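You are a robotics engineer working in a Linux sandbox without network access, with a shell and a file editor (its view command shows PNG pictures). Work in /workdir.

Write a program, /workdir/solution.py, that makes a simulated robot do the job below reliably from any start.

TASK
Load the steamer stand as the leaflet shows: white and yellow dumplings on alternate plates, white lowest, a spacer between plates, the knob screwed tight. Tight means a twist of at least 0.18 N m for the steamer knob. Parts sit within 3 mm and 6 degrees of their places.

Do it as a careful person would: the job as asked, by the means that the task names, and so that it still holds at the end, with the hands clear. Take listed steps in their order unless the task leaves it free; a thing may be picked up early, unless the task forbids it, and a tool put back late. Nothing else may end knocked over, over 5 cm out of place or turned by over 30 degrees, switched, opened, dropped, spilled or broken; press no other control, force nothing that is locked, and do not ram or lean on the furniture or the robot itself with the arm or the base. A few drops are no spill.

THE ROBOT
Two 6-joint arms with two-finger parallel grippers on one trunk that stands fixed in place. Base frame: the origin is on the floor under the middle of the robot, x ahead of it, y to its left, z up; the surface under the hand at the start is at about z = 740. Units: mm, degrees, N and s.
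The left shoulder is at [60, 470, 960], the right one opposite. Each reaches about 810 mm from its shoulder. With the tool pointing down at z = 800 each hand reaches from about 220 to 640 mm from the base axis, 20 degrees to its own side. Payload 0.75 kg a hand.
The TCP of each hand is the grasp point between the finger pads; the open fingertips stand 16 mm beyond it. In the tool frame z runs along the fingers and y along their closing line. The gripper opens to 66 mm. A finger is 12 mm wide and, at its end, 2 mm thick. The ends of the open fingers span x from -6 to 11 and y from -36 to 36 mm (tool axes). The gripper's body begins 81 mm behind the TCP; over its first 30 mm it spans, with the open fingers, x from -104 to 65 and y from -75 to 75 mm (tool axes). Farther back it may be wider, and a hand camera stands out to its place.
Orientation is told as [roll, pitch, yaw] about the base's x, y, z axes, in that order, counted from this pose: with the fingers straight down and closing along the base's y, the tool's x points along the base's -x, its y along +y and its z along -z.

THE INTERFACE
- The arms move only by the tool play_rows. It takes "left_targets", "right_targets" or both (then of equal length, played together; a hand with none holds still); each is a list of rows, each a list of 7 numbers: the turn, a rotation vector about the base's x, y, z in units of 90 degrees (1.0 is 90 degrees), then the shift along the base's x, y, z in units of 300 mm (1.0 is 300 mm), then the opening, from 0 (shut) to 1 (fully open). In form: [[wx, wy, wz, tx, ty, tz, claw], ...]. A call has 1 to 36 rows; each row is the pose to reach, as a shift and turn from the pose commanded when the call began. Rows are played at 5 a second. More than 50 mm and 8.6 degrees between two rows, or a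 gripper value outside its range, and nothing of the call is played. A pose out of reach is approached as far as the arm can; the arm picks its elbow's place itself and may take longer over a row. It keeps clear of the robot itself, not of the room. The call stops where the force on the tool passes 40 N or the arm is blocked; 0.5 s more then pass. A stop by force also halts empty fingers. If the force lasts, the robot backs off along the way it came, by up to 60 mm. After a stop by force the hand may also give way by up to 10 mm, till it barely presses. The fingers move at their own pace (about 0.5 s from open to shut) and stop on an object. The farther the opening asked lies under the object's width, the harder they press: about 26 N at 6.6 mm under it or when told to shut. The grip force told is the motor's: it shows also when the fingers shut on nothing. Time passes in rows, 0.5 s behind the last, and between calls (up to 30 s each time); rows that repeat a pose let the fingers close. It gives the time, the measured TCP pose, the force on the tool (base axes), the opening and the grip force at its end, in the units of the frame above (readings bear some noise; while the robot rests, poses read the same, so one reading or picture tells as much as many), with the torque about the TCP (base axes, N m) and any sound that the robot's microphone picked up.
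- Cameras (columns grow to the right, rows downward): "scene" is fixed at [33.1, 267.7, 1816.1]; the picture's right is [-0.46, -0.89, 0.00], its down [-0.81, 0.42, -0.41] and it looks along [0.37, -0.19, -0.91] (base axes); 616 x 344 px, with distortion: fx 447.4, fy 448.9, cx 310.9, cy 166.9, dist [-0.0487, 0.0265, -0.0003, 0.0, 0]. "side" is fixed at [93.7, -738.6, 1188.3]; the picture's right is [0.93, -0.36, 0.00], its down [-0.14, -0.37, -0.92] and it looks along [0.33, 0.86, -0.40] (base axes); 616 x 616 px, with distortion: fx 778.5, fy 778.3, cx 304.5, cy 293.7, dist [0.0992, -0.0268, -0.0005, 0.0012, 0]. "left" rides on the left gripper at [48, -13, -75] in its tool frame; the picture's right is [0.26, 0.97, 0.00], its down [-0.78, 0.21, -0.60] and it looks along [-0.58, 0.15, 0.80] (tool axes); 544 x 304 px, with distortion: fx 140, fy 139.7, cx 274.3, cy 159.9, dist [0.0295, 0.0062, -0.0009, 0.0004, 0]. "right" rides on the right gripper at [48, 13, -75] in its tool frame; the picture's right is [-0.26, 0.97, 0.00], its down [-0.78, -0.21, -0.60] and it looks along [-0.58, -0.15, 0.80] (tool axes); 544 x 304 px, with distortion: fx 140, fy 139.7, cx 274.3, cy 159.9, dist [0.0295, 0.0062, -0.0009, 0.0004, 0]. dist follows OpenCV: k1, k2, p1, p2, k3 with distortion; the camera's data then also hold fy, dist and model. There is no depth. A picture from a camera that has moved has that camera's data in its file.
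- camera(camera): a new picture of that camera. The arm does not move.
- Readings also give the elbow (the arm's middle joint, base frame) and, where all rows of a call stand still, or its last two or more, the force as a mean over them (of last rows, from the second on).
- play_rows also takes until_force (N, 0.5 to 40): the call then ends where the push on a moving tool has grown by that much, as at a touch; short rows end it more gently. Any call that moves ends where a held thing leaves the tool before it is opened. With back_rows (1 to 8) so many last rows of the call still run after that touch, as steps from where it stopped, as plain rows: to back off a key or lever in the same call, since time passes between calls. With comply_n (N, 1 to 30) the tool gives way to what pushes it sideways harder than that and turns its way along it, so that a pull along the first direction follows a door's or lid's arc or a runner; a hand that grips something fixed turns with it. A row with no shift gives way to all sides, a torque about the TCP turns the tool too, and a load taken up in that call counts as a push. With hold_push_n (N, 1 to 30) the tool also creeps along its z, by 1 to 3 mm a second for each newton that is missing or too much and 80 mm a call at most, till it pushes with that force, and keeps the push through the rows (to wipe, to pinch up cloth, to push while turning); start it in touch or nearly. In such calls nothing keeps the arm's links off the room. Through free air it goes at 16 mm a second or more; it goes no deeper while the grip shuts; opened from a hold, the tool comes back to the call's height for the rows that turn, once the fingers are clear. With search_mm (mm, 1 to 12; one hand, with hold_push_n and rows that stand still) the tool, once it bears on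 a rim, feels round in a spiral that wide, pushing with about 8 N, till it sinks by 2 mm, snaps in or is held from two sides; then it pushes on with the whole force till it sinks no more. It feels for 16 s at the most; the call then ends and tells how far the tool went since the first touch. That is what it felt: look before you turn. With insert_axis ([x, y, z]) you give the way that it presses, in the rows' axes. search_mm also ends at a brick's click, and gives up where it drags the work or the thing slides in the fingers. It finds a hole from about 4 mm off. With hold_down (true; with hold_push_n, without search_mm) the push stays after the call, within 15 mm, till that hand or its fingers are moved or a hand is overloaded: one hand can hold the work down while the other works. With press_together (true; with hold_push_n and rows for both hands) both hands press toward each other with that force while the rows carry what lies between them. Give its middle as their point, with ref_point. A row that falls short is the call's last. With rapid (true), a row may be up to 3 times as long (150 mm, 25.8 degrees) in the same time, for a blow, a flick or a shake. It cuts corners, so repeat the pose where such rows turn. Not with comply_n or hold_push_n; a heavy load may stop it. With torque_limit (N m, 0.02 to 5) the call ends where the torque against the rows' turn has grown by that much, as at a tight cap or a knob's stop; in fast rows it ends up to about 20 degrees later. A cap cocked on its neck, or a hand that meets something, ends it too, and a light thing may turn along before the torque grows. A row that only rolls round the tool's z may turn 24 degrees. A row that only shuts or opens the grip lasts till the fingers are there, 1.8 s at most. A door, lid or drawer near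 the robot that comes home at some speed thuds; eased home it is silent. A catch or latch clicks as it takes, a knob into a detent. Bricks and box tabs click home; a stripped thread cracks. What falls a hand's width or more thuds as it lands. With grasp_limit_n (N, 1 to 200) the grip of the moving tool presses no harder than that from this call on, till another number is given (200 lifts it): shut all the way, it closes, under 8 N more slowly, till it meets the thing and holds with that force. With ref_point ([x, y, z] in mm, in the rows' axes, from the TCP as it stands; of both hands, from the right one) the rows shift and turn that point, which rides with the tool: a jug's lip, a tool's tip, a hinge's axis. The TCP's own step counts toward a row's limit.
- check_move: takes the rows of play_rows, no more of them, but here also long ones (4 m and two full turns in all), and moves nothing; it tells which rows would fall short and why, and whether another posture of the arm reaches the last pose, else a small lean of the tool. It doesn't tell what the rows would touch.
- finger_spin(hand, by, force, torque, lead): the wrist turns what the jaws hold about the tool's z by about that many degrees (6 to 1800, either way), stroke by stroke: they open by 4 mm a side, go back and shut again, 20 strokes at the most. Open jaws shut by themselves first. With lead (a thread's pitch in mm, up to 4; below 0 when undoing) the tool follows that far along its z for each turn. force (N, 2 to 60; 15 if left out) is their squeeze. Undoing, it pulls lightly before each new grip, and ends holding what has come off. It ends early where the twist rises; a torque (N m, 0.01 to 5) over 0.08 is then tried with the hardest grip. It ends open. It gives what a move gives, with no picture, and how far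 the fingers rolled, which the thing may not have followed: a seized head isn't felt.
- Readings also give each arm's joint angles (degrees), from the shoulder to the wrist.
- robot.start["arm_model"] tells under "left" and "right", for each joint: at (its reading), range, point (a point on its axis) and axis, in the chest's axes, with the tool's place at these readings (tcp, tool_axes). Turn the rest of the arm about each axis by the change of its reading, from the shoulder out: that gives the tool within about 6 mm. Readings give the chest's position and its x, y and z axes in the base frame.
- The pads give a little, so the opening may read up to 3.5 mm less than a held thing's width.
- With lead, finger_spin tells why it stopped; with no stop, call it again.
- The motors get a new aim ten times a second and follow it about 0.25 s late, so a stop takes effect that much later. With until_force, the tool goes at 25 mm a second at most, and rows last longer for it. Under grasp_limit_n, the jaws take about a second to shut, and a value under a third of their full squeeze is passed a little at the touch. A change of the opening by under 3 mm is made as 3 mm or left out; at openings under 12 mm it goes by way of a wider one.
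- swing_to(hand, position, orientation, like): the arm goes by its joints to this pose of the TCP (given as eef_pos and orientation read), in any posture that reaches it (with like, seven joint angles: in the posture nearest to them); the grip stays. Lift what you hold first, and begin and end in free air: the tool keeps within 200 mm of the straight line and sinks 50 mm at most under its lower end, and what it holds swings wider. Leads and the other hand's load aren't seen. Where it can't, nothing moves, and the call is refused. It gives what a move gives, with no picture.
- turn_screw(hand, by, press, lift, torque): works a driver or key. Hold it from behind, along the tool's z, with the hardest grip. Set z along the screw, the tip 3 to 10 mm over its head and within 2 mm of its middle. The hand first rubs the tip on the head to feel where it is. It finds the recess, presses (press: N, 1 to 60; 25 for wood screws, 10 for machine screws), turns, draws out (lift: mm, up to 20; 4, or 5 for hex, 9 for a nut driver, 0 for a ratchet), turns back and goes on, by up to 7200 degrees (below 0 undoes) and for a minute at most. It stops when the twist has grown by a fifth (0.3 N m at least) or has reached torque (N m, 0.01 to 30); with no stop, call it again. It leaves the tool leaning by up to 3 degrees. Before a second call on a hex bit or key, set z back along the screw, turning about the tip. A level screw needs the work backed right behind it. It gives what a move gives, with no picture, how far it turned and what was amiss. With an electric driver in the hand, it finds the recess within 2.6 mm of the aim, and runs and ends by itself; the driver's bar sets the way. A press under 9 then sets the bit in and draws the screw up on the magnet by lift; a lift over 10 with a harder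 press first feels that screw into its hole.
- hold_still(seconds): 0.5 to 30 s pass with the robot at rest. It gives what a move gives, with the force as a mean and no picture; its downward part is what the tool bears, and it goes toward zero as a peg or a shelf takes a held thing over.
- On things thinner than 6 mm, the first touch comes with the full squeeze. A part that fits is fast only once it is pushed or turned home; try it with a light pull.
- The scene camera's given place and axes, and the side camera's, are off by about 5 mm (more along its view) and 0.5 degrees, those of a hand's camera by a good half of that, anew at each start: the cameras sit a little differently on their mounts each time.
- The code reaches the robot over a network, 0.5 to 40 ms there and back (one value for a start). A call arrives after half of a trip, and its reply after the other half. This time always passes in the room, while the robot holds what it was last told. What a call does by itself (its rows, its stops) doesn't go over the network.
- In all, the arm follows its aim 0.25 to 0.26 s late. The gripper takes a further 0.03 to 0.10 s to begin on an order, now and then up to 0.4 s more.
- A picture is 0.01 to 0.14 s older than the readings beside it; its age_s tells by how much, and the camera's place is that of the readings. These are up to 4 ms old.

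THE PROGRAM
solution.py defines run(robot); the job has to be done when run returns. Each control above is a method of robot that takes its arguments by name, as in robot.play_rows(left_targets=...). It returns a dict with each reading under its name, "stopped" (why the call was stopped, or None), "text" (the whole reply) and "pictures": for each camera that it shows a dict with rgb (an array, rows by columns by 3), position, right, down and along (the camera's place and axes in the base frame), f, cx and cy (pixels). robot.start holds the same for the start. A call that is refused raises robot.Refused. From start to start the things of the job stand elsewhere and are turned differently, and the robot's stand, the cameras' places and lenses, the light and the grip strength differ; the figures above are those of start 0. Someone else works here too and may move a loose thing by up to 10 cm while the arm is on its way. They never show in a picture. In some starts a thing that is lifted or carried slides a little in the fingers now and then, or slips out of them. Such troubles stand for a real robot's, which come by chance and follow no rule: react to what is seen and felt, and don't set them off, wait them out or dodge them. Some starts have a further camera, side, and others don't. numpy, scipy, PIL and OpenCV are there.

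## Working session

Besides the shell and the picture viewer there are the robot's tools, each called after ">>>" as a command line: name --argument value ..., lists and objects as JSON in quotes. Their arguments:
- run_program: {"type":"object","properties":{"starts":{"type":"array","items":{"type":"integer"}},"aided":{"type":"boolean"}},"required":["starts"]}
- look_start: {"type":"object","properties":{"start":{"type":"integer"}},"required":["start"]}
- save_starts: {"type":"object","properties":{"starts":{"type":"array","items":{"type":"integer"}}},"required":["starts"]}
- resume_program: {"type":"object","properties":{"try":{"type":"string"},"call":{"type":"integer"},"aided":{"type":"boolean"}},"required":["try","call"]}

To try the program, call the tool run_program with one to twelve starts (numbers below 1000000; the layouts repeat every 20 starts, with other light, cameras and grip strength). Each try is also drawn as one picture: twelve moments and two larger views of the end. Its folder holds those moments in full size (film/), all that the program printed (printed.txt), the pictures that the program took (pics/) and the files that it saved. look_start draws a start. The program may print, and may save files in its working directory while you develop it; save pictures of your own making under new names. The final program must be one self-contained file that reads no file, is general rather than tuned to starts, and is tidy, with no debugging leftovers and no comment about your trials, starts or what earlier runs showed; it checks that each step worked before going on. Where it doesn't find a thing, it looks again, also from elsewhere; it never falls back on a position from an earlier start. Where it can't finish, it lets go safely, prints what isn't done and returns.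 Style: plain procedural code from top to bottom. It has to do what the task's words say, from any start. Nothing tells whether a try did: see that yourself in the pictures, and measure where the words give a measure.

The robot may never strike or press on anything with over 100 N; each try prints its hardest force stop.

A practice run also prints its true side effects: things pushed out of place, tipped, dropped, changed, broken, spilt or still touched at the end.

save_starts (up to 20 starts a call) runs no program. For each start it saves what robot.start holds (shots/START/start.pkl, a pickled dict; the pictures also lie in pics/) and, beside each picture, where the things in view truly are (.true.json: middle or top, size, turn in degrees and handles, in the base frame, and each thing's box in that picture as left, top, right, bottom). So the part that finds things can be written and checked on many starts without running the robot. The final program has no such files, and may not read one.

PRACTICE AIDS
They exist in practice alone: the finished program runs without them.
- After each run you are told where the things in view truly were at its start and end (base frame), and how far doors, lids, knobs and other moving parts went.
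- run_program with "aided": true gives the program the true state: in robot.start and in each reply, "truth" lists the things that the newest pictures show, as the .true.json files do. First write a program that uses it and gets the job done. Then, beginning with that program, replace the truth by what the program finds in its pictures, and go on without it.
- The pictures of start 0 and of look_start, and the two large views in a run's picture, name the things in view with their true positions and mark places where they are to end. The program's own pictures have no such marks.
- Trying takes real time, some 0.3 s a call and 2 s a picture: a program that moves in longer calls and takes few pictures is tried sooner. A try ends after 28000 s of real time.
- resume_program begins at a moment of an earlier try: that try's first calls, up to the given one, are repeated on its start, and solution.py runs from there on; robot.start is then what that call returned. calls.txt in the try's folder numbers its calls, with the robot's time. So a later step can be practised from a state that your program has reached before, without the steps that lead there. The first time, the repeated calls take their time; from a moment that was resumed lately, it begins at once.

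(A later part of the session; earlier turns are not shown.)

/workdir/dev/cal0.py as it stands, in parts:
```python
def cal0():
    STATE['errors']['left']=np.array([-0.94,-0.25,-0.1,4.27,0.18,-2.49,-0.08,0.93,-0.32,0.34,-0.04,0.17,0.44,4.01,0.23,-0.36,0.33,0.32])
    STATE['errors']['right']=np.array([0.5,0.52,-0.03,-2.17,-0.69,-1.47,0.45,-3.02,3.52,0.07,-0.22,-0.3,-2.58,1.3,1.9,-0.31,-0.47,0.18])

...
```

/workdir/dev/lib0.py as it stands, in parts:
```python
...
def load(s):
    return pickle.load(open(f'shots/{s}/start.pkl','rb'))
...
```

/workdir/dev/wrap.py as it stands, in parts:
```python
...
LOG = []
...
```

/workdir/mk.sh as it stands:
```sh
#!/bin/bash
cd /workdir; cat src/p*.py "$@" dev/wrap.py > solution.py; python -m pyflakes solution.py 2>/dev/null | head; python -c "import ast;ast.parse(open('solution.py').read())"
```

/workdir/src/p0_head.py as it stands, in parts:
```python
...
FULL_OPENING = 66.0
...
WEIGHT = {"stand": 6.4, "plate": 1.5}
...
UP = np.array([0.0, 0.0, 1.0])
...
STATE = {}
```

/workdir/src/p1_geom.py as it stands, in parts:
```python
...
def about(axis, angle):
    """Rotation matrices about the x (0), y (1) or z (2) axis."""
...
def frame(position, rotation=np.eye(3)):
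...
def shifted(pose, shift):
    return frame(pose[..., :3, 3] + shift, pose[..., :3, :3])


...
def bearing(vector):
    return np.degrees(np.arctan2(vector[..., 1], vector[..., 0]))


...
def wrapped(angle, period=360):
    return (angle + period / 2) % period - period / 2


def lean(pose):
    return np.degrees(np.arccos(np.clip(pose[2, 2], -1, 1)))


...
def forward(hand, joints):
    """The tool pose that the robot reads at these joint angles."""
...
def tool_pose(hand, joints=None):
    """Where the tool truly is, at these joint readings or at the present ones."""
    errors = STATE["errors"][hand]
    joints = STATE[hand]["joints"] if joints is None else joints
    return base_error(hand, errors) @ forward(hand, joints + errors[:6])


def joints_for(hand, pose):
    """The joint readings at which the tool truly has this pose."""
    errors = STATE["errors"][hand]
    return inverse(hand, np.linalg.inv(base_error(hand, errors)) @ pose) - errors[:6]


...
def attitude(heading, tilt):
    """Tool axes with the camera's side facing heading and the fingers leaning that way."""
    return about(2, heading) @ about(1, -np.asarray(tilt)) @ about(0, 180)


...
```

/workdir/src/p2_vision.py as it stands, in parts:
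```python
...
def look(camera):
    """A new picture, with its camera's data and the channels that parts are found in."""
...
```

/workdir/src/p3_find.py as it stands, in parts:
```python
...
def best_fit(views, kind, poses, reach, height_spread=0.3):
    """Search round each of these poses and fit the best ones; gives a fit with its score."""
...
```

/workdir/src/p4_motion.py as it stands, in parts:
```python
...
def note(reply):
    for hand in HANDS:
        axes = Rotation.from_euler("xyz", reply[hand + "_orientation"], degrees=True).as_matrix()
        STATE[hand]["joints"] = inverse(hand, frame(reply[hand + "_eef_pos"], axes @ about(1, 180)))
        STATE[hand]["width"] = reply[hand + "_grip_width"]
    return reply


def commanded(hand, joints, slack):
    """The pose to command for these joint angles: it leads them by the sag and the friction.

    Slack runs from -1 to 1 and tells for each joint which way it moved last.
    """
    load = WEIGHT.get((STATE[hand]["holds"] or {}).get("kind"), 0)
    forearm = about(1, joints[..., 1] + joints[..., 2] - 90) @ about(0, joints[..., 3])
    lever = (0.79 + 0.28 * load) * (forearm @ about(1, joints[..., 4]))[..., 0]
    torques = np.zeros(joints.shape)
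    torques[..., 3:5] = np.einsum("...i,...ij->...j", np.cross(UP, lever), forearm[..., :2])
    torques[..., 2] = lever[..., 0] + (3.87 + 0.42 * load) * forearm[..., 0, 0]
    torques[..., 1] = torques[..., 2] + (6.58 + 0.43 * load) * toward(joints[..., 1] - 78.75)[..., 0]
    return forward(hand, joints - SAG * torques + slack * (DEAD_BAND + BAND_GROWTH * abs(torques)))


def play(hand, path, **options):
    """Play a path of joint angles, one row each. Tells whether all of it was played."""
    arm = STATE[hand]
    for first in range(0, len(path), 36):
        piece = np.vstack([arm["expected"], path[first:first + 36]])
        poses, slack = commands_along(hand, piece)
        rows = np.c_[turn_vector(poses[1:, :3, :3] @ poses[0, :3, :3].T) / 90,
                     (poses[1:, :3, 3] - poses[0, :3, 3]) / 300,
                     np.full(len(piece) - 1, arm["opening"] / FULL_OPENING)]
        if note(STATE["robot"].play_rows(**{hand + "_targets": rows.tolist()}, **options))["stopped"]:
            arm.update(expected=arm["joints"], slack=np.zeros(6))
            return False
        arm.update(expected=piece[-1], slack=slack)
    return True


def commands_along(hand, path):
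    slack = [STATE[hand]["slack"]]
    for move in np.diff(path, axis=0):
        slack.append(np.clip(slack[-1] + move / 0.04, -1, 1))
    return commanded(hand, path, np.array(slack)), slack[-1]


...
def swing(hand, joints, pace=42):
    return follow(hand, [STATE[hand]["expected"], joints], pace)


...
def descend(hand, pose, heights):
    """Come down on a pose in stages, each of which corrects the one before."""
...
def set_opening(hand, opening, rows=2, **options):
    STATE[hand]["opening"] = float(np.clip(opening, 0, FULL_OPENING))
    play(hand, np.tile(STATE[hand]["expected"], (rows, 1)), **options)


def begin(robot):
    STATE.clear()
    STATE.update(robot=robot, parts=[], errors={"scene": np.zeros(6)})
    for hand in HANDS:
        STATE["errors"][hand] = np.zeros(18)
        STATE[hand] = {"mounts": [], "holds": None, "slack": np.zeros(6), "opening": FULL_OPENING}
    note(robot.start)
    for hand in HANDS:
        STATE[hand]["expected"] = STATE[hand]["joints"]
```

```bash
cd /workdir && cat dev/e6lib.py dev/e8.py dev/wrap.py dev/cal0.py dev/off.py dev/lib0.py dev/c6.py
```

```text
def masked(view, parts):
    view = dict(view, free=view["free"].copy())
    for part in parts:
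        hide(view, apply(part["pose"], part_points(part)))
    return view

def desc(T): return 'head %.0f tilt %.0f'%(bearing(np.cross(UP,T[:3,1])),np.degrees(np.arcsin(T[2,0])))

def locate(part, view, reach=8):
    found = best_fit([view], part["kind"], [part["pose"]], reach)
    print('  locate',part['kind'],found['pose'][:3,3],found['pose'][:3,3]-part['pose'][:3,3],'yaw %.1f'%bearing(found['pose'][:3,0]),'score %.2f share %.2f'%(found['score'],found['share']))
    if found["score"] > 0.4: part["pose"] = found["pose"]
    return found["score"] > 0.4

def gauge(hand, view):
    arm = STATE[hand]; part = arm["holds"]
    local = dict(view, pose=np.linalg.inv(tool_pose(hand, view["joints"])) @ view["pose"])
    spread = [3, 3, 3, 4, 4, 4] if part["kind"] == "plate" else [2, 1, 2, 0.5, 2 if part["kind"]=="spacer" else .5, 0.5]
    found = fit([local], part["kind"], arm["grip"], spread, (5, 3, 2, 1.5))
    print('  gauge',found['pose'][:3,3]-arm['grip'][:3,3],turn_vector(found['pose'][:3,:3]@arm['grip'][:3,:3].T),'share %.2f'%found['share'],found['sought'],'width',arm['width'])
    if found["share"] > 0.4: arm["grip"] = found["pose"]
    part["pose"] = tool_pose(hand) @ arm["grip"]

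def pick(part, goals, rise, tilts=TILTS):
    cost, hand, grasp, goal = plan(part, grasps(part, tilts), goals, rise)
    print('==',part['kind'],'call',len(LOG),hand,'%.2f'%cost,desc(grasp),desc(goal@np.linalg.inv(part['pose'])@grasp))
    arm = STATE[hand]; grip = np.linalg.inv(grasp) @ part["pose"]
    park(OTHER[hand])
    arm["opening"] = GRIP_WIDTH[part["kind"]] + 14
    travel(hand, shifted(grasp, HOVER * UP))
    locate(part, look(hand))
    grasp = part["pose"] @ np.linalg.inv(grip)
    print('  down',descend(hand, grasp, (22, 8, 0)))
    set_opening(hand, 0, 3, grasp_limit_n=SQUEEZE.get(part["kind"], 200))
    print('  width',arm['width'],LOG[-1][2][hand+'_grasp_force'])
    grip = np.linalg.inv(tool_pose(hand)) @ part["pose"]; print('  y',grip[1,3]); grip[1, 3] = 0
    arm.update(holds=part, grip=grip)
    print('  lift',glide(hand, shifted(grasp, HOVER * UP)),LOG[-1][2][hand+'_contact_force'])
    gauge(hand, look(hand))
    return hand, goal

def let_go(hand, rise):
    arm = STATE[hand]; part = arm["holds"]
    part["pose"] = tool_pose(hand) @ arm["grip"]
    set_opening(hand, GRIP_WIDTH[part["kind"]] + 8, 3)
    arm["holds"] = None
    glide(hand, shifted(tool_pose(hand), rise * UP), 25)

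def thread(part, stack, z, yaws, tilts=TILTS, release=True):
    base = [p for p in stack if p['kind'] in ('stand','plate')][-1]
    rise = ROD_TOP + 14 - z
    at = lambda: np.r_[base['pose'][:2,3], TABLE + z]
    hand, goal = pick(part, frame(at(), about(2, yaws)), rise, tilts)
    arm = STATE[hand]
    place = goal @ np.linalg.inv(arm['grip'])
    aside = place[:3,1] * (125 if part['kind']=='plate' else 0)
    aside *= np.sign(aside @ (shoulder(hand) - place[:3,3]))
    travel(hand, shifted(place, rise * UP + aside))
    view = look(hand); gauge(hand, view)
    locate(base, masked(view, stack[stack.index(base)+1:] + [part]) if 0 else masked(view,[p for p in stack if p['pose'][2,3]>base['pose'][2,3]+2]+[part]))
    goal[:3,3] = at(); place = goal @ np.linalg.inv(arm['grip'])
    print('  over',descend(hand, place, (rise, rise - 10)))
    miss = glide(hand, shifted(place, (rise - 20) * UP), 4, False); print('  in',miss)
    miss = glide(hand, shifted(place, max(rise - 30,0) * UP), 4, False); print('  in',miss)
    look(hand)
    if miss[2] > 5: raise Exception('stuck')
    for h in np.arange(rise - 30, 5, -45)[1:]: print('  along',glide(hand, shifted(place, h * UP), 10))
    if rise>40: print('  along',glide(hand, shifted(place, 8 * UP), 10))
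    print('  seat',glide(hand, shifted(place, -2 * UP), 4, False))
    print('  seat',glide(hand, shifted(place, -6 * UP), 4, False),(tool_pose(hand)@arm['grip'])[:3,3],LOG[-1][2][hand+'_contact_force'])
    if not release: return hand
    let_go(hand, rise + 25)
    part['pose'][:3,:3]=goal[:3,:3]
    view=look(hand); locate(part, view)
    if part['kind']=='plate': f=fit([view],'plate',part['pose'],[3,3,3,2,2,2]); print('  free',f['pose'][:3,3],lean(f['pose']))
    stack.append(part)

def fill(part, stack, plate, k):
    at = lambda: apply(plate['pose'], well_centres()[k] + WELL_FLOOR * UP)
    hand, goal = pick(part, frame(at(), about(2, np.arange(0,360,10))), HOVER)
    arm = STATE[hand]
    travel(hand, shifted(goal @ np.linalg.inv(arm['grip']), HOVER * UP))
    view = look(hand); gauge(hand, view)
    locate(plate, masked(view,[p for p in stack if p['pose'][2,3]>plate['pose'][2,3]+2]+[part]))
    goal[:3,3] = at(); place = goal @ np.linalg.inv(arm['grip'])
    print('  over',descend(hand, place, (20, 6)))
    print('  seat',glide(hand, shifted(place, -1 * UP), 4, False))
    let_go(hand, HOVER)
    part['pose']=goal; locate(part, look(hand)); stack.append(part)


def run(robot):
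    begin(robot); cal0(); h='left'; arm=STATE[h]; arm['opening']=0
    T=tool_pose(h); arm['slack']=np.sign(joints_for(h,T)-joints_for(h,shifted(T,10*UP)))*[0,1,1,0,1,0]
    e=np.eye(6)[5]; plate={'kind':'plate','pose':frame([384.7,63.2,875.5],about(2,-30))}
    def show(t): r=LOG[-1][2]; print(t,tool_pose(h)[:3,3],'roll %.1f'%arm['joints'][5],arm['width'],r[h+'_contact_force'],'tq %.2f'%(forward(h,arm['joints'])[:3,2]@r[h+'_ft_torque']),'lean %.1f'%lean(tool_pose(h)))
    def see():
        v=look(h); f=best_fit([v],'plate',[plate['pose']@frame([0,0,0],about(2,a)) for a in range(0,120,3)],3); plate['pose']=f['pose']; print('plate',f['pose'][:3,3],'%.1f %.2f'%(bearing(f['pose'][:3,0]),f['score']))
    def regrip(z):
        set_opening(h,40,2)
        G=frame(np.r_[plate['pose'][:2,3],z],attitude(0,0)); q=joints_for(h,G); q[5]=150; G=tool_pose(h,q)
        swing(h,joints_for(h,shifted(G,12*UP))); descend(h,G,(5,0)); show('back'); robot.camera(camera='side')
        set_opening(h,0,2,grasp_limit_n=200)
    for stroke in range(4):
        regrip(942-stroke)
        ok=play(h,arm['expected']-e*20*np.arange(1,9)[:,None],torque_limit=.15); show('turn')
        ok=play(h,arm['expected']-e*20*np.arange(1,8)[:,None],torque_limit=.15); show('turn'); see()
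    for stroke in range(2):
        regrip(938-stroke)
        for i in range(6):
            ok=play(h,arm['expected']-e*5*np.minimum(np.arange(1,13),10)[:,None],torque_limit=.25,hold_push_n=15); show('press'); see()
            if not ok: break
        if not ok: break
    for i in range(10):
        ok=play(h,arm['expected']-e*1*np.arange(1,3)[:,None],hold_push_n=15); show('more')
    see()
    set_opening(h,37,2); robot.camera(camera='side'); glide(h,shifted(tool_pose(h),40*UP)); see()


# ======== development wrapper ========
import pickle, time, traceback
np.set_printoptions(suppress=True, precision=2, linewidth=200)
LOG = []
class Logged:
    def __init__(self, robot):
        self.robot = robot; self.start = robot.start; self.Refused = robot.Refused
        LOG.append(('start', {}, self.slim(robot.start), {}))
    def slim(self, r):
        return {k: v for k, v in r.items() if k not in ('scene', 'side', 'left', 'right')}
    def __getattr__(self, name):
        def call(**kw):
            r = getattr(self.robot, name)(**kw)
            st = {h: {k: (v.copy() if hasattr(v, 'copy') else v) for k, v in STATE[h].items() if k != 'mounts'} for h in HANDS}
            if name == 'camera':
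                st['errors'] = {k: v.copy() for k, v in STATE['errors'].items()}
                st['parts'] = [dict(p) for p in STATE['parts']]
            LOG.append((name, kw, self.slim(r), st))
            if r.get('stopped'): print('  [call %d %s stopped: %s]' % (len(LOG) - 1, name, r['stopped']))
            return r
        return call
_run = run
def run(robot):
    t = time.process_time()
    try: _run(Logged(robot))
    except Exception: traceback.print_exc()
    finally:
        pickle.dump(LOG, open('log.pkl', 'wb'))
        print('calls', len(LOG), 'pics', sum(l[0] == 'camera' for l in LOG), 'cpu %.0f' % (time.process_time() - t))

def cal0():
    STATE['errors']['left']=np.array([-0.94,-0.25,-0.1,4.27,0.18,-2.49,-0.08,0.93,-0.32,0.34,-0.04,0.17,0.44,4.01,0.23,-0.36,0.33,0.32])
    STATE['errors']['right']=np.array([0.5,0.52,-0.03,-2.17,-0.69,-1.47,0.45,-3.02,3.52,0.07,-0.22,-0.3,-2.58,1.3,1.9,-0.31,-0.47,0.18])

def census0():
    P=[('stand',384.4,63.1,0),('plate',266,275,0),('plate',457,266,30),('plate',258,474,50),('plate',481.8,483,90.6),('spacer',286,122,0),('spacer',272,78,0),('spacer',308,-52,0),('knob',234,-48.4,0)]
    P+=[('white',x,y,0) for x,y in((351,-130),(330,-186),(308,-239),(404,-151),(383,-203),(363,-257))]
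    P+=[('yellow',x,y,0) for x,y in((457,-170),(437,-223),(417,-279),(510,-190),(490,-243),(470,-298))]
    STATE['parts']=[{'kind':k,'pose':frame([x,y,TABLE+(TRAY_FLOOR if k in('white','yellow') else 0)],about(2,a))} for k,x,y,a in P]
    STATE['far']=560
"""offline helpers: load the sources, replay recorded pictures"""
import pickle, glob, numpy as np, cv2, types, json
np.set_printoptions(suppress=True,precision=2,linewidth=200)
for f in sorted(glob.glob('/workdir/src/p*.py')): exec(compile(open(f).read(),f,'exec'))
def fake_init():
    STATE.clear()
    STATE['errors']={'left':np.zeros(18),'right':np.zeros(18),'scene':np.zeros(6),'side':np.zeros(6)}
    for h in HANDS: STATE[h]={'mounts':[],'holds':None}
    STATE['parts']=[]; STATE['sightings']=[]; STATE['marks']=[]
def fake_look(r,cam):
    for h in HANDS:
        STATE[h]['joints']=inverse(h,frame(r[h+'_eef_pos'],Rotation.from_euler('xyz',r[h+'_orientation'],degrees=True).as_matrix()@about(1,180)))
        STATE[h]['width']=r[h+'_grip_width']
    STATE['robot']=types.SimpleNamespace(camera=lambda camera:r)
    v=look(cam); v['raw']=r['pictures'][cam]['rgb']; return v
def overlay(v,items,centre=None,half=40,size=400,gamma=.8):
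    if centre is None: centre=outline(*items[0],v)[1].mean(0)
    Z=size/2/half; M=np.array([[1/Z,0,centre[0]-half],[0,1/Z,centre[1]-half]])
    im=cv2.warpAffine(v['raw'],M,(size,size),flags=cv2.INTER_CUBIC|cv2.WARP_INVERSE_MAP); im=(255*(im/255.)**gamma).astype(np.uint8)
    fr=cv2.warpAffine(v['free'],M,(size,size),flags=cv2.INTER_LINEAR|cv2.WARP_INVERSE_MAP)
    im[fr<.5,2]=np.minimum(im[fr<.5,2].astype(int)+45,255)
    for k,p in items:
        for u in (outline(k,p,v)[1]-centre+half)*Z:
            if abs(u).max()<5000: cv2.circle(im,(int(round(u[0])),int(round(u[1]))),1,(255,0,0),-1)
    return im
def sheet(ims,n,name='v/a.png'):
    ims=list(ims)
    while len(ims)%n: ims.append(ims[0]*0)
    cv2.imwrite('/workdir/'+name,np.vstack([np.hstack(ims[i:i+n]) for i in range(0,len(ims),n)])[...,::-1])
def logviews(run,cams=('left','right','scene')):
    L=pickle.load(open(glob.glob(f'/workdir/runs/{run}*/log.pkl')[0],'rb')); fake_init(); last=L[0][2]; out=[]
    for i,(name,kw,r,st) in enumerate(L):
        if 'left_eef_pos' in r: last=r
        if name!='camera' or kw['camera'] not in cams: continue
        STATE['errors'].update(st['errors']); v=fake_look({**last,**r},kw['camera']); v['call']=i; v['st']=st; v['truth']=r.get('truth'); out.append(v)
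    return L,out
def label(im,t):
    im=im.copy(); cv2.putText(im,str(t),(3,14),0,.45,(255,255,0),1); return im
import pickle, json, glob, numpy as np, cv2
def load(s):
    return pickle.load(open(f'shots/{s}/start.pkl','rb'))
def truth(s):
    out=[]
    for f in glob.glob(f'shots/{s}/pics/*.true.json'):
        for t in json.load(open(f))['things']:
            if not any(o['name']==t['name'] and o['centre']==t['centre'] for o in out): out.append(t)
    return out
from off import *
import sys
L,V=logviews(sys.argv[1],('side',))
ims=[]
for v in V:
    c=project(v,np.array([385,63,905.]))
    ims.append(label(overlay(v,[],c,30,240,.6),v['call']))
sheet(ims[:12],6)
```

```bash
cd /workdir && cat runs/012_start0/printed.txt | tail -90; python dev/c6.py 012; ls runs/012_start0
```

```text
back [384.27  62.72 941.88] roll 150.1 40.3 [1.0, -0.5, 4.1] tq -0.04 lean 179.8
turn [384.67  63.01 940.37] roll -9.2 26.5 [5.0, -5.3, 6.5] tq -0.06 lean 179.9
turn [384.67  62.9  940.08] roll -149.3 26.5 [3.5, -3.9, 3.8] tq -0.04 lean 179.9
plate [385.13  63.18 875.31] -30.2 0.72
back [384.17  62.62 940.67] roll 150.0 40.5 [2.3, -2.5, 5.3] tq 0.01 lean 179.9
turn [384.87  63.02 940.24] roll -9.3 26.5 [-0.3, 3.9, 3.2] tq -0.03 lean 179.8
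turn [385.07  63.02 939.84] roll -149.3 26.5 [1.0, -1.3, 4.7] tq -0.03 lean 179.8
plate [385.09  63.05 875.31] -30.3 0.72
back [385.3   62.61 940.92] roll 149.8 40.3 [2.2, -2.4, 4.7] tq 0.02 lean 179.7
turn [384.78  62.79 940.22] roll -9.5 26.5 [-1.1, 2.0, 5.4] tq -0.03 lean 179.9
turn [384.98  62.61 939.48] roll -149.4 26.5 [7.3, -8.8, 12.2] tq -0.02 lean 179.9
plate [385.23  63.06 875.26] 89.6 0.73
back [386.72  62.52 939.89] roll 149.9 40.3 [-10.8, 14.7, -1.7] tq 0.01 lean 179.7
turn [385.52  60.82 939.72] roll -9.0 26.5 [0.4, -0.9, 3.8] tq -0.03 lean 179.8
turn [386.23  60.82 939.12] roll -149.5 26.5 [6.4, -8.8, 8.6] tq -0.04 lean 179.7
plate [385.88  61.66 875.25] -150.8 0.70
back [385.91  60.92 939.1 ] roll 150.3 40.3 [1.3, -3.2, 5.2] tq 0.00 lean 180.0
press [384.06  60.17 938.07] roll 100.3 26.5 [-5.1, 3.3, 16.0] tq -0.07 lean 179.1
plate [386.    62.07 875.67] -149.5 0.71
press [385.32  58.53 938.15] roll 50.5 26.5 [-5.9, 4.5, 19.5] tq -0.13 lean 178.4
plate [386.93  59.36 875.87] -149.1 0.59
press [386.63  58.96 937.5 ] roll 0.5 26.5 [-4.9, 4.2, 15.2] tq -0.07 lean 178.1
plate [387.73  58.42 876.42] -29.6 0.71
press [387.61  60.57 936.21] roll -49.4 26.5 [-5.2, 5.7, 16.4] tq -0.04 lean 178.1
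plate [387.12  59.36 876.52] 90.5 0.65
press [388.65  59.89 934.8 ] roll -99.3 26.5 [-3.4, 3.0, 19.2] tq -0.10 lean 177.7
plate [387.38  60.05 876.19] 90.2 0.77
press [388.47  59.46 933.78] roll -149.5 26.5 [-1.4, -1.1, 23.1] tq -0.11 lean 177.7
plate [387.3   60.46 875.61] -149.5 0.73
back [386.84  60.02 937.93] roll 150.0 39.5 [12.8, -16.9, -0.7] tq 0.05 lean 179.8
press [383.96  58.37 937.56] roll 100.4 26.5 [-2.2, -1.8, 17.4] tq -0.08 lean 177.3
plate [386.78  60.95 875.83] -149.5 0.69
press [385.36  56.15 937.46] roll 50.6 26.7 [3.0, -7.9, 21.3] tq -0.06 lean 176.2
plate [388.72  57.01 875.88] -149.7 0.60
press [388.03  55.97 936.26] roll 0.4 26.5 [3.6, -6.3, 23.9] tq -0.09 lean 175.6
plate [389.52  54.26 876.35] -29.7 0.59
press [390.02  58.44 934.83] roll -49.4 26.5 [-4.2, 4.0, 18.6] tq -0.14 lean 175.8
plate [389.23  55.79 877.24] -29.0 0.62
press [391.5   59.29 934.09] roll -99.2 26.5 [3.2, -2.8, 21.5] tq -0.09 lean 175.8
plate [388.19  58.78 876.83] -29.9 0.78
press [390.91  58.29 932.6 ] roll -149.5 26.2 [4.1, -6.3, 23.0] tq -0.06 lean 175.8
plate [387.58  60.39 875.93] -29.5 0.70
more [390.71  58.19 932.62] roll -151.3 26.2 [-4.0, 3.0, 16.0] tq -0.05 lean 175.8
more [390.61  58.38 932.52] roll -153.2 26.2 [-6.1, 7.6, 14.4] tq -0.08 lean 175.8
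more [390.62  57.99 932.42] roll -155.3 26.2 [-9.1, 11.1, 16.0] tq -0.13 lean 175.7
more [390.73  57.8  932.43] roll -157.2 26.2 [-3.8, 4.3, 21.4] tq -0.10 lean 175.6
more [390.53  57.7  932.43] roll -159.1 26.2 [-1.5, 0.4, 21.6] tq -0.08 lean 175.6
more [390.54  57.59 932.35] roll -161.4 26.2 [0.6, -2.9, 21.3] tq -0.10 lean 175.5
more [390.34  57.49 932.35] roll -163.1 26.2 [0.5, -1.8, 19.4] tq -0.08 lean 175.6
more [390.24  57.39 932.37] roll -165.2 26.2 [-1.6, -0.3, 17.9] tq -0.16 lean 175.5
more [390.14  57.38 932.27] roll -167.0 26.2 [-4.0, 5.3, 18.5] tq -0.11 lean 175.6
more [390.05  57.28 932.19] roll -169.3 26.2 [-3.1, 3.0, 18.9] tq -0.13 lean 175.6
plate [387.53  60.7  875.85] -29.5 0.74
plate [386.42  61.79 875.65] -29.5 0.64
calls 100 pics 25 cpu 4
calls.txt
film
film.png
log.pkl
pics
printed.txt
solution.py
```

View /workdir/v/a.png

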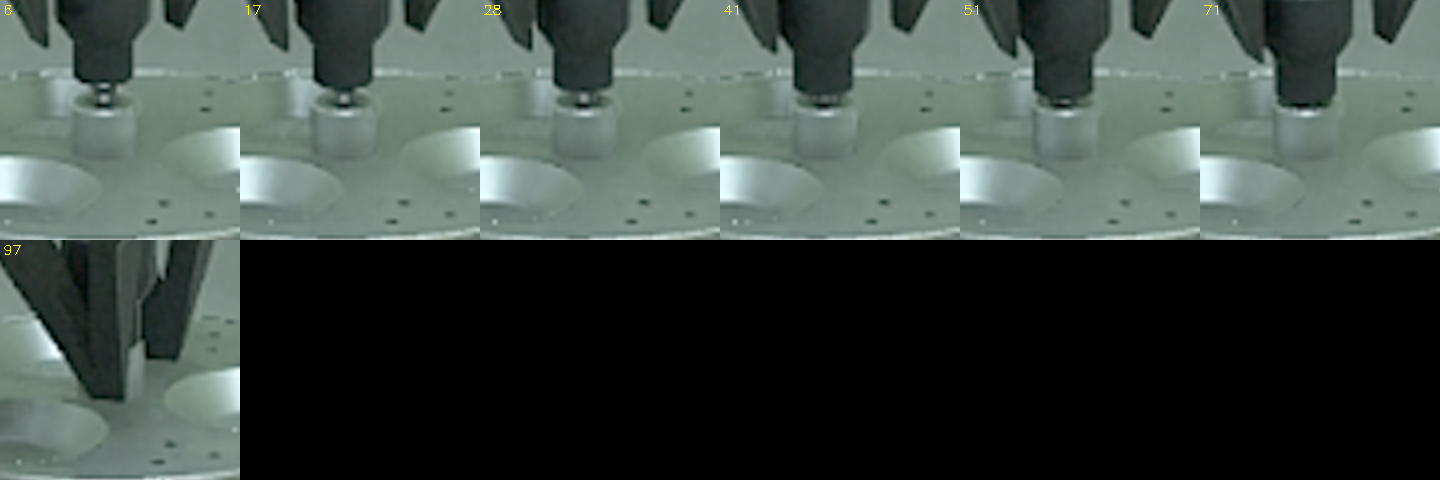

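```bash
cd /workdir && cat runs/011_start0/printed.txt | tail -70; cat dev/c7.py; tail -25 runs/011_start0/solution.py | head -3; grep -n "def run" -A28 runs/011_start0/solution.py | head -40; head -50 runs/012_start0/calls.txt | cut -c1-150 | tail -20; wc -l runs/012_start0/calls.txt
```

```text
start [383.78  62.34 941.78] roll -85.4 26.5 [2.0, -4.4, 5.7] [0.3, 0.3, 0.02]  1.0]]
back [384.88  63.27 936.3 ] roll 143.8 37.4 [-8.8, 13.3, -3.3] [-0.26, -0.14, -0.04] 
shut [384.77  63.47 936.28] roll 144.3 26.7 [-2.5, 3.0, -0.4] [0.22, 0.1, 0.01] 
turn [384.59  63.06 936.13] roll 64.8 26.7 [-7.3, 8.5, 0.3] [-0.34, -0.32, 0.04] 0.0001, 1.0]]
turn [383.77  62.75 935.93] roll -15.5 26.7 [-2.9, 1.7, 0.2] [-0.28, -0.37, 0.04] 
turn [383.24  62.68 935.76] roll -95.0 26.7 [-5.2, 6.4, 0.2] [-0.36, -0.26, 0.01] 
turn [383.44  63.57 935.55] roll -174.3 26.7 [4.1, -6.6, 6.9] [-0.1, 0.32, 0.09] 0.0001, 1.0]]
back [384.16  63.75 935.3 ] roll 145.6 36.5 [-1.3, 2.1, 1.5] [0.07, -0.06, 0.01] 
shut [383.97  63.32 934.05] roll 145.9 25.8 [-2.3, 1.9, -0.1] [-0.1, -0.18, -0.06] 
turn [383.14  63.82 934.12] roll 66.8 25.8 [-6.1, 7.9, -0.8] [-0.19, -0.15, 0.01] 
turn [383.9   65.24 933.5 ] roll -13.4 25.8 [-12.8, 15.5, -1.1] [-0.3, -0.6, 0.02] 
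turn [384.92  64.46 933.29] roll -93.3 25.6 [-3.3, 1.7, -0.4] [-0.34, -0.36, 0.01]  1.0]]
turn [384.42  64.45 932.8 ] roll -173.2 25.6 [-3.0, 5.2, 0.6] [-0.17, -0.54, -0.03]  1.0]]
back [384.47  63.04 932.89] roll 148.0 36.8 [-0.4, 0.5, 0.3] [-0.11, 0.06, 0.02] 
shut [384.16  63.23 932.91] roll 148.4 25.8 [-6.7, 8.0, -0.1] [-0.25, -0.38, -0.02] 
turn [382.73  64.19 932.94] roll 68.5 25.8 [-14.1, 17.4, -1.8] [-0.3, -0.49, -0.01] 
turn [384.    66.1  932.63] roll -11.1 25.8 [-0.2, 0.6, 0.4] [0.4, 0.06, 0.06] 
turn [386.12  65.36 932.14] roll -91.2 25.6 [1.7, -2.0, 0.2] [0.2, -0.1, 0.04]  1.0]]
turn [385.35  64.14 931.42] roll -171.3 25.6 [3.8, -5.2, 2.2] [-0.05, -0.42, -0.01]  1.0]]
back [384.14  64.1  930.91] roll 149.7 36.8 [0.8, -1.4, 0.1] [0.06, -0.07, -0.02] 
shut [383.74  64.09 930.81] roll 150.4 25.4 [-3.0, 3.5, -0.3] [-0.32, -0.16, -0.08]  1.0]]
turn [382.82  64.28 930.82] roll 70.6 25.4 [-4.6, 4.7, -0.1] [0.04, -0.15, 0.02] 
turn [384.1   65.99 930.72] roll -9.1 25.4 [-8.7, 9.5, 1.0] [0.12, -0.11, 0.03]  1.0]]
turn [386.    64.97 930.5 ] roll -88.9 25.4 [2.8, -2.5, 0.0] [0.09, -0.1, 0.07]  1.0]]
turn [385.54  64.53 929.5 ] roll -169.1 25.4 [8.7, -11.4, 6.2] [-0.05, -0.04, 0.02] 0.0001, 1.0]]
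back [385.26  63.9  930.39] roll 152.1 37.6 [3.7, -4.3, 0.9] [0.03, 0.0, -0.04] 
shut [384.14  63.41 930.19] roll 152.5 25.6 [-3.1, 3.1, 0.5] [-0.31, -0.21, -0.07]  1.0]]
turn [381.93  63.66 930.28] roll 72.7 25.6 [-2.7, 0.9, -0.2] [-0.05, -0.13, 0.06]  1.0]]
turn [383.78  65.5  930.19] roll -7.2 25.6 [-0.7, 0.7, -0.2] [0.36, 0.09, 0.07]  1.0]]
turn [386.9   66.35 929.79] roll -87.3 25.6 [-5.5, 9.0, -1.2] [-0.19, -0.47, 0.02]  1.0]]
turn [385.64  64.91 929.33] roll -167.2 25.6 [-0.3, 1.2, 0.1] [-0.21, -0.29, 0.01]  1.0]]
back [386.26  64.24 932.64] roll 153.7 36.5 [6.0, -8.4, 2.8] [0.24, 0.19, 0.01] 
shut [384.55  62.76 932.55] roll 154.5 26.0 [6.1, -9.5, 3.7] [0.37, 0.05, 0.04] 
turn [379.43  61.68 932.93] roll 74.8 26.0 [-2.3, -2.3, 5.4] [0.28, 0.0, 0.1]  1.0]]
turn [380.7   63.1  932.53] roll -5.3 26.0 [0.2, -2.8, 3.1] [0.36, 0.03, 0.08]  1.0]]
turn [386.32  65.45 931.76] roll -85.1 26.0 [-2.0, 6.4, -0.4] [-0.02, -0.29, 0.06]  1.0]]
turn [384.17  61.48 931.55] roll -165.0 26.0 [6.9, -10.0, 3.9] [0.32, -0.08, 0.08]  1.0]]
back [384.04  64.18 929.  ] roll 155.8 37.2 [9.0, -12.3, 2.7] [0.19, 0.28, 0.02] 
shut [382.61  64.28 928.39] roll 156.5 25.2 [6.9, -13.1, 4.0] [0.43, -0.08, -0.02]  1.0]]
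turn [382.1   64.56 928.9 ] roll 76.7 25.2 [-10.9, 15.4, -4.3] [-0.33, -0.4, 0.02]  1.0]]
turn [382.4   65.24 928.51] roll -3.4 25.2 [-12.5, 16.4, -4.6] [-0.29, -0.25, 0.01]  1.0]]
turn [383.88  65.68 927.49] roll -83.1 25.2 [0.5, -2.0, -0.2] [0.42, 0.05, 0.05]  1.0]]
turn [386.19  66.4  927.14] roll -162.9 25.2 [-0.9, 3.4, -0.3] [-0.15, -0.31, 0.07]  1.0]]
more [385.99  66.79 927.04] roll -166.1 25.2 [-3.1, 5.7, -3.6] [0.02, -0.26, 0.0]  1.0]]
more [385.89  66.6  926.93] roll -168.7 25.2 [-2.9, 6.4, -0.2] [-0.22, -0.3, 0.08]  1.0]]
more [386.19  66.88 926.95] roll -172.0 25.2 [-8.3, 11.3, -5.3] [-0.27, -0.46, 0.02]  1.0]]
more [386.01  65.99 926.87] roll -174.3 25.2 [-7.0, 13.0, -3.2] [-0.35, -0.28, 0.14]  1.0]]
more [386.42  65.6  926.66] roll -174.2 25.2 [12.8, -15.1, 6.5] [0.17, 0.5, 0.24] 
more [385.29  64.49 926.84] roll -174.1 25.2 [15.6, -16.3, 5.7] [0.16, 0.61, 0.23] 
more [384.48  63.74 927.27] roll -174.3 25.2 [15.4, -16.9, 5.3] [0.04, 0.56, 0.22]  1.0]]
more [382.53  62.83 927.62] roll -174.2 25.2 [13.9, -13.9, 4.8] [-0.06, 0.47, 0.22]  1.0]]
more [381.41  61.8  928.03] roll -174.3 25.2 [14.0, -14.5, 4.9] [-0.15, 0.32, 0.25]  1.0]]
more [379.58  61.08 928.61] roll -174.2 25.2 [16.5, -17.5, 5.2] [0.0, 0.32, 0.23]  1.0]]
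more [377.24  60.18 929.06] roll -174.2 25.2 [15.4, -16.3, 7.0] [0.07, 0.46, 0.2]  1.0]]
more [376.12  59.64 929.49] roll -174.2 25.2 [16.0, -16.4, 7.7] [-0.02, 0.25, 0.23]  1.0]]
calls 81 pics 10 cpu 1
from off import *
L=pickle.load(open('runs/011_start0/log.pkl','rb')); fake_init(); o=[]
for n,kw,r,st in L:
    if n=='play_rows': note(r); o.append((round(STATE['left']['joints'][5]),round(float(forward('left',STATE['left']['joints'])[:3,2]@r['left_ft_torque']),2)))
print(o)
class Logged:
    def __init__(self, robot):
        self.robot = robot; self.start = robot.start; self.Refused = robot.Refused
783:def run(robot):
784-    begin(robot); cal0(); h='left'; arm=STATE[h]; arm['opening']=0
785-    T=tool_pose(h); arm['slack']=np.sign(joints_for(h,T)-joints_for(h,shifted(T,10*UP)))*[0,1,1,0,1,0]
786-    e=np.eye(6)[5]
787-    def show(t): r=LOG[-1][2]; print(t,tool_pose(h)[:3,3],'roll %.1f'%arm['joints'][5],arm['width'],r[h+'_contact_force'],r[h+'_ft_torque'],r['text'][r['text'].index('chest axes')+64:].replace('\n',' ')[:150])
788-    show('start')
789-    for stroke in range(7):
790-        set_opening(h,37,2)
791-        n=int((160-arm['expected'][5])//23)
792-        q=arm['expected']+e*23*np.arange(1,n+1)[:,None]
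793-        for i in range(0,n,7): play(h,q[i:i+7])
794-        show('back'); robot.camera(camera='side')
795-        set_opening(h,0,2,grasp_limit_n=200); show('shut')
796-        ok=True
797-        for i in range(4):
798-            ok=play(h,arm['expected']-e*8*np.arange(1,11)[:,None],torque_limit=.25); show('turn')
799-            if not ok: break
800-        if not ok: break
801-    robot.camera(camera='side')
802-    for i in range(12):
803-        ok=play(h,arm['expected']-e*1.5*np.arange(1,3)[:,None]); show('more')
804-    set_opening(h,37,2); robot.camera(camera='side'); glide(h,shifted(tool_pose(h),40*UP)); look(h)
805-
806-
807-# ======== development wrapper ========
808-import pickle, time, traceback
809-np.set_printoptions(suppress=True, precision=2, linewidth=200)
810-LOG = []
811-class Logged:
--
829:def run(robot):
830-    t = time.process_time()
831-    try: _run(Logged(robot))
832-    except Exception: traceback.print_exc()
833-    finally:
834-        pickle.dump(LOG, open('log.pkl', 'wb'))
835-        print('calls', len(LOG), 'pics', sum(l[0] == 'camera' for l in LOG), 'cpu %.0f' % (time.process_time() - t))
31 43.2 s play_rows
32 44.5 s play_rows
33 46.0 s play_rows
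34 46.0 s camera
35 48.1 s play_rows
36 50.0 s play_rows
37 50.1 s camera
38 51.3 s play_rows
39 52.4 s play_rows
40 53.9 s play_rows
41 55.4 s play_rows
42 55.4 s camera
43 57.4 s play_rows
44 59.3 s play_rows
45 60.8 s play_rows
46 62.3 s play_rows
47 63.5 s play_rows
48 64.8 s play_rows
49 67.3 s play_rows
50 67.3 s camera
285 runs/012_start0/calls.txt
```

```bash
cd /workdir && python - <<'E'
import re
s=open('src/p4_motion.py').read()
s=s.replace('''def commanded(hand, joints, slack):''','''def commanded(hand, joints, slack, load):''')
s=s.replace('''    load = WEIGHT.get((STATE[hand]["holds"] or {}).get("kind"), 0)
    forearm''','''    load = np.asarray(load, float)
    forearm''')
s=s.replace("lever = (0.79 + 0.28 * load) * (","lever = (0.79 + 0.28 * load[..., None]) * (")
s=s.replace('''    return commanded(hand, path, np.array(slack)), slack[-1]''','''    loads = np.linspace(STATE[hand]["borne"], STATE[hand]["load"], len(path))
    return commanded(hand, path, np.array(slack), loads), slack[-1]''')
s=s.replace('arm.update(expected=piece[-1], slack=slack)','arm.update(expected=piece[-1], slack=slack, borne=arm["load"])')
s=s.replace('"opening": FULL_OPENING}','"opening": FULL_OPENING,\n                       "load": 0.0, "borne": 0.0}')
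open('src/p4_motion.py','w').write(s)
E
cat > dev/e9.py <<'E'

def run(robot):
    begin(robot); cal0(); h='left'; arm=STATE[h]; arm['opening']=0
    T=tool_pose(h); arm['slack']=np.sign(joints_for(h,T)-joints_for(h,shifted(T,10*UP)))*[0,1,1,0,1,0]
    e=np.eye(6)[5]; plate={'kind':'plate','pose':frame([384.7,63.2,875.5],about(2,-30))}
    def show(t): r=LOG[-1][2]; print(len(LOG)-1,t,tool_pose(h)[:3,3],'roll %.1f lag %.2f'%(arm['joints'][5],arm['joints'][5]-arm['expected'][5]),arm['width'],r[h+'_contact_force'],'tq %.2f'%(forward(h,arm['joints'])[:3,2]@r[h+'_ft_torque']),'lean %.1f'%lean(tool_pose(h)))
    def see():
        v=look(h); f=best_fit([v],'plate',[plate['pose']@frame([0,0,0],about(2,a)) for a in range(0,120,3)],3); d=wrapped(bearing(f['pose'][:3,0])-bearing(plate['pose'][:3,0]),120); plate['pose']=f['pose']; print('   plate',f['pose'][:3,3],'turned %.1f %.2f'%(d,f['score'])); return d
    def regrip(z):
        if arm['load']: arm['load']=0; set_opening(h,0,4)
        set_opening(h,40,2)
        G=frame(np.r_[plate['pose'][:2,3],z],attitude(0,0)); q=joints_for(h,G); q[5]=150; G=tool_pose(h,q)
        swing(h,joints_for(h,shifted(G,12*UP))); descend(h,G,(5,0)); show('back'); robot.camera(camera='side')
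        set_opening(h,0,2,grasp_limit_n=200)
    def roll(step,n,**k):
        path=arm['expected']-e*step*np.minimum(np.arange(1,n+4),n)[:,None]; before=arm['expected'].copy(); sl=arm['slack']
        ok=play(h,path,**k)
        if not ok: before[5]=arm['joints'][5]; arm['expected']=before; arm['slack']=sl; print(LOG[-1][2]['text'][:300].replace('\n',' '))
        return ok
    for stroke in range(5):
        regrip(942-stroke)
        roll(20,8); show('turn'); roll(20,7); show('turn'); see()
    slipped=False
    for stroke in range(3):
        regrip(937)
        for i in range(7):
            roll(8,5); show('slow')
            if abs(see())>8: slipped=True; break
        if slipped: break
    for press in (0,10,20):
        regrip(936)
        arm['load']=-press; set_opening(h,0,6); show('pressed %d'%press)
        for lim in (.06,.1,.15,.2,.26,.33):
            roll(-1,3); show('relax')
            ok=roll(2,15,torque_limit=lim); show('limit %.2f %s'%(lim,ok)); see()
            if ok: break
        roll(2,5); show('plain'); note(robot.hold_still(seconds=2)); show('still')
    regrip(936)
    r=note(robot.finger_spin(hand=h,by=90,force=30,torque=.25,lead=1.25)); print(r['text'][:200],r['text'][-600:]); see()
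    robot.camera(camera='side')
E
./mk.sh dev/cal0.py dev/e9.py
```

```text
(no output)
```

>>> resume_program --try "010_start0" --call 186 --aided true

```text
start 0: the program ran to its end; ended at 465 s after 132 calls; force stops 0; side effects: none; picture: runs/013_start0/film.png
truly, at the start (base frame, mm): steamer stand middle [384.0, 64.0, 826.0], turned -95.0 degrees; steamer plate middle [266.0, 275.0, 754.0], turned -90.0 degrees; white dumpling middle [351.0, -130.0, 759.0], turned 5.0 degrees; white dumpling middle [330.0, -186.0, 759.0], turned 31.0 degrees; white dumpling middle [308.0, -239.0, 759.0], turned -72.0 degrees; brass spacer middle [286.0, 122.0, 750.0], turned -115.0 degrees; steamer plate middle [457.0, 266.0, 754.0], turned -60.0 degrees; yellow dumpling middle [457.0, -170.0, 759.0], turned -18.0 degrees; yellow dumpling middle [437.0, -223.0, 759.0], turned -177.0 degrees; yellow dumpling middle [417.0, -279.0, 759.0], turned 103.0 degrees; brass spacer middle [272.0, 78.0, 750.0], turned -75.0 degrees; steamer plate middle [258.0, 474.0, 754.0], turned -40.0 degrees; white dumpling middle [404.0, -151.0, 759.0], turned -142.0 degrees; white dumpling middle [383.0, -203.0, 759.0], turned -8.0 degrees; white dumpling middle [363.0, -257.0, 759.0], turned 32.0 degrees; brass spacer middle [308.0, -52.0, 750.0], turned -90.0 degrees
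truly, at the end (base frame, mm): steamer stand middle [379.0, 66.0, 826.0], turned 45.0 degrees; steamer plate middle [379.0, 67.0, 763.0], turned 74.0 degrees; white dumpling middle [351.0, -130.0, 759.0], turned 5.0 degrees; white dumpling middle [330.0, -186.0, 759.0], turned 31.0 degrees; white dumpling middle [308.0, -239.0, 759.0], turned -72.0 degrees; steamer plate middle [379.0, 66.0, 805.0], turned 24.0 degrees; yellow dumpling middle [457.0, -170.0, 759.0], turned -18.0 degrees; yellow dumpling middle [437.0, -223.0, 759.0], turned -177.0 degrees; yellow dumpling middle [417.0, -279.0, 759.0], turned 103.0 degrees; steamer plate middle [379.0, 66.0, 847.0], turned -46.0 degrees; white dumpling middle [404.0, -151.0, 759.0], turned -142.0 degrees; white dumpling middle [383.0, -203.0, 759.0], turned -8.0 degrees; white dumpling middle [363.0, -257.0, 759.0], turned 32.0 degrees; steamer plate middle [379.0, 66.0, 889.0], turned 13.0 degrees; yellow dumpling middle [513.0, -190.0, 759.0], turned 53.0 degrees; yellow dumpling middle [491.0, -245.0, 759.0], turned -62.0 degrees
an 179.8
   plate [379.64  65.68 875.62] turned -26.4 0.70
92 plain [379.59  65.84 935.95] roll 113.0 lag 0.02 26.5 [-2.6, 0.6, -3.5] tq 0.02 lean 179.8
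93 still [379.49  65.74 935.95] roll 113.0 lag 0.04 26.5 [-2.1, 1.9, -3.4] tq -0.01 lean 179.8
97 back [380.11  65.13 934.98] roll 149.9 lag -0.05 40.3 [1.2, -2.9, 5.1] tq -0.00 lean 179.9
100 pressed 10 [379.41  65.21 933.72] roll 149.8 lag -0.13 26.5 [8.4, -12.1, 17.0] tq -0.01 lean 179.9
101 relax [379.41  65.21 933.72] roll 152.6 lag -0.34 26.5 [-5.6, 8.1, 7.6] tq 0.02 lean 179.8
102 limit 0.06 True [379.1   65.2  933.52] roll 123.2 lag 0.19 26.5 [7.2, -11.6, 17.6] tq -0.06 lean 179.8
   plate [379.33  65.83 875.54] turned -10.1 0.70
104 plain [378.99  65.21 933.6 ] roll 112.9 lag -0.04 26.5 [7.1, -11.5, 16.4] tq -0.05 lean 179.7
105 still [378.99  65.21 933.6 ] roll 112.7 lag -0.24 26.5 [7.7, -11.3, 17.0] tq 0.00 lean 179.7
110 back [379.8   66.04 935.98] roll 150.2 lag 0.12 39.5 [1.8, -1.8, 5.5] tq 0.04 lean 179.9
113 pressed 20 [379.7   66.13 935.56] roll 150.1 lag 0.04 26.5 [-5.5, 6.3, 19.9] tq -0.01 lean 179.9
114 relax [379.79  66.04 935.56] roll 152.5 lag -0.55 26.5 [-9.8, 11.7, 18.0] tq 0.03 lean 179.9
115 limit 0.06 True [379.8   65.82 934.79] roll 123.1 lag 0.03 26.5 [2.6, -3.3, 25.2] tq -0.05 lean 180.0
   plate [379.38  65.75 875.49] turned -0.1 0.72
117 plain [379.8   65.83 934.67] roll 113.3 lag 0.19 26.5 [-3.9, 5.8, 20.2] tq -0.06 lean 179.9
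118 still [379.8   65.83 934.67] roll 113.3 lag 0.19 26.5 [-5.5, 6.3, 20.6] tq -0.06 lean 179.9
127 back [378.88  65.74 936.57] roll 149.9 lag -0.06 40.5 [-1.2, 2.0, -2.5] tq 0.06 lean 179.8
clock: 464.9
left_eef_pos: [381.3, 63.6, 933.2]
left_orientation: [2.7, -3.9, 6.2]
left_contact_force: [5.9, -8.2, 0.9]
left_mean force: [6.01, -7.8, 1.33]
left_ft_torque: [0.23, 0.05, 0.03]
left_grip idth: 41.4
left_grasp_force: 0.0
left_joint angles: [53.5, 35.2, 0.0, 62.1, -4.7, 83.1, 60.3]
left_elbow: [192.1, 292.2, 1171.2]
right_eef_pos: [382.9, -585.6, 1026.0]
right_orientation: [13.9, 15.0, -156.0]
right_contact_force: [7.4, -1.6, 0.5]
right_mean force: [8.09, -1.94, 0.23]
right_ft_torque: [-0.04, -0.11, -0.02]
right_grip_width: 26.5
right_grasp_force: 0.1
right_joint angles: [-19.7, -15.3, 0.0, 115.2, 0.1, 59.8, 138.0]
right_elbow: [39.1, -463.1, 1264.9]
chest position: [0.1, -0.1, 960.1]
chest axes: [[1.0, 0.0, 0.0], [0.0, 1.0, 0.0], [0.0, 0.0, 1.0]]
fingers rolled: 90.0
strokes: 2
   plate [378.54  65.95 875.37] turned -0.8 0.67
calls 133 pics 25 cpu 3
```

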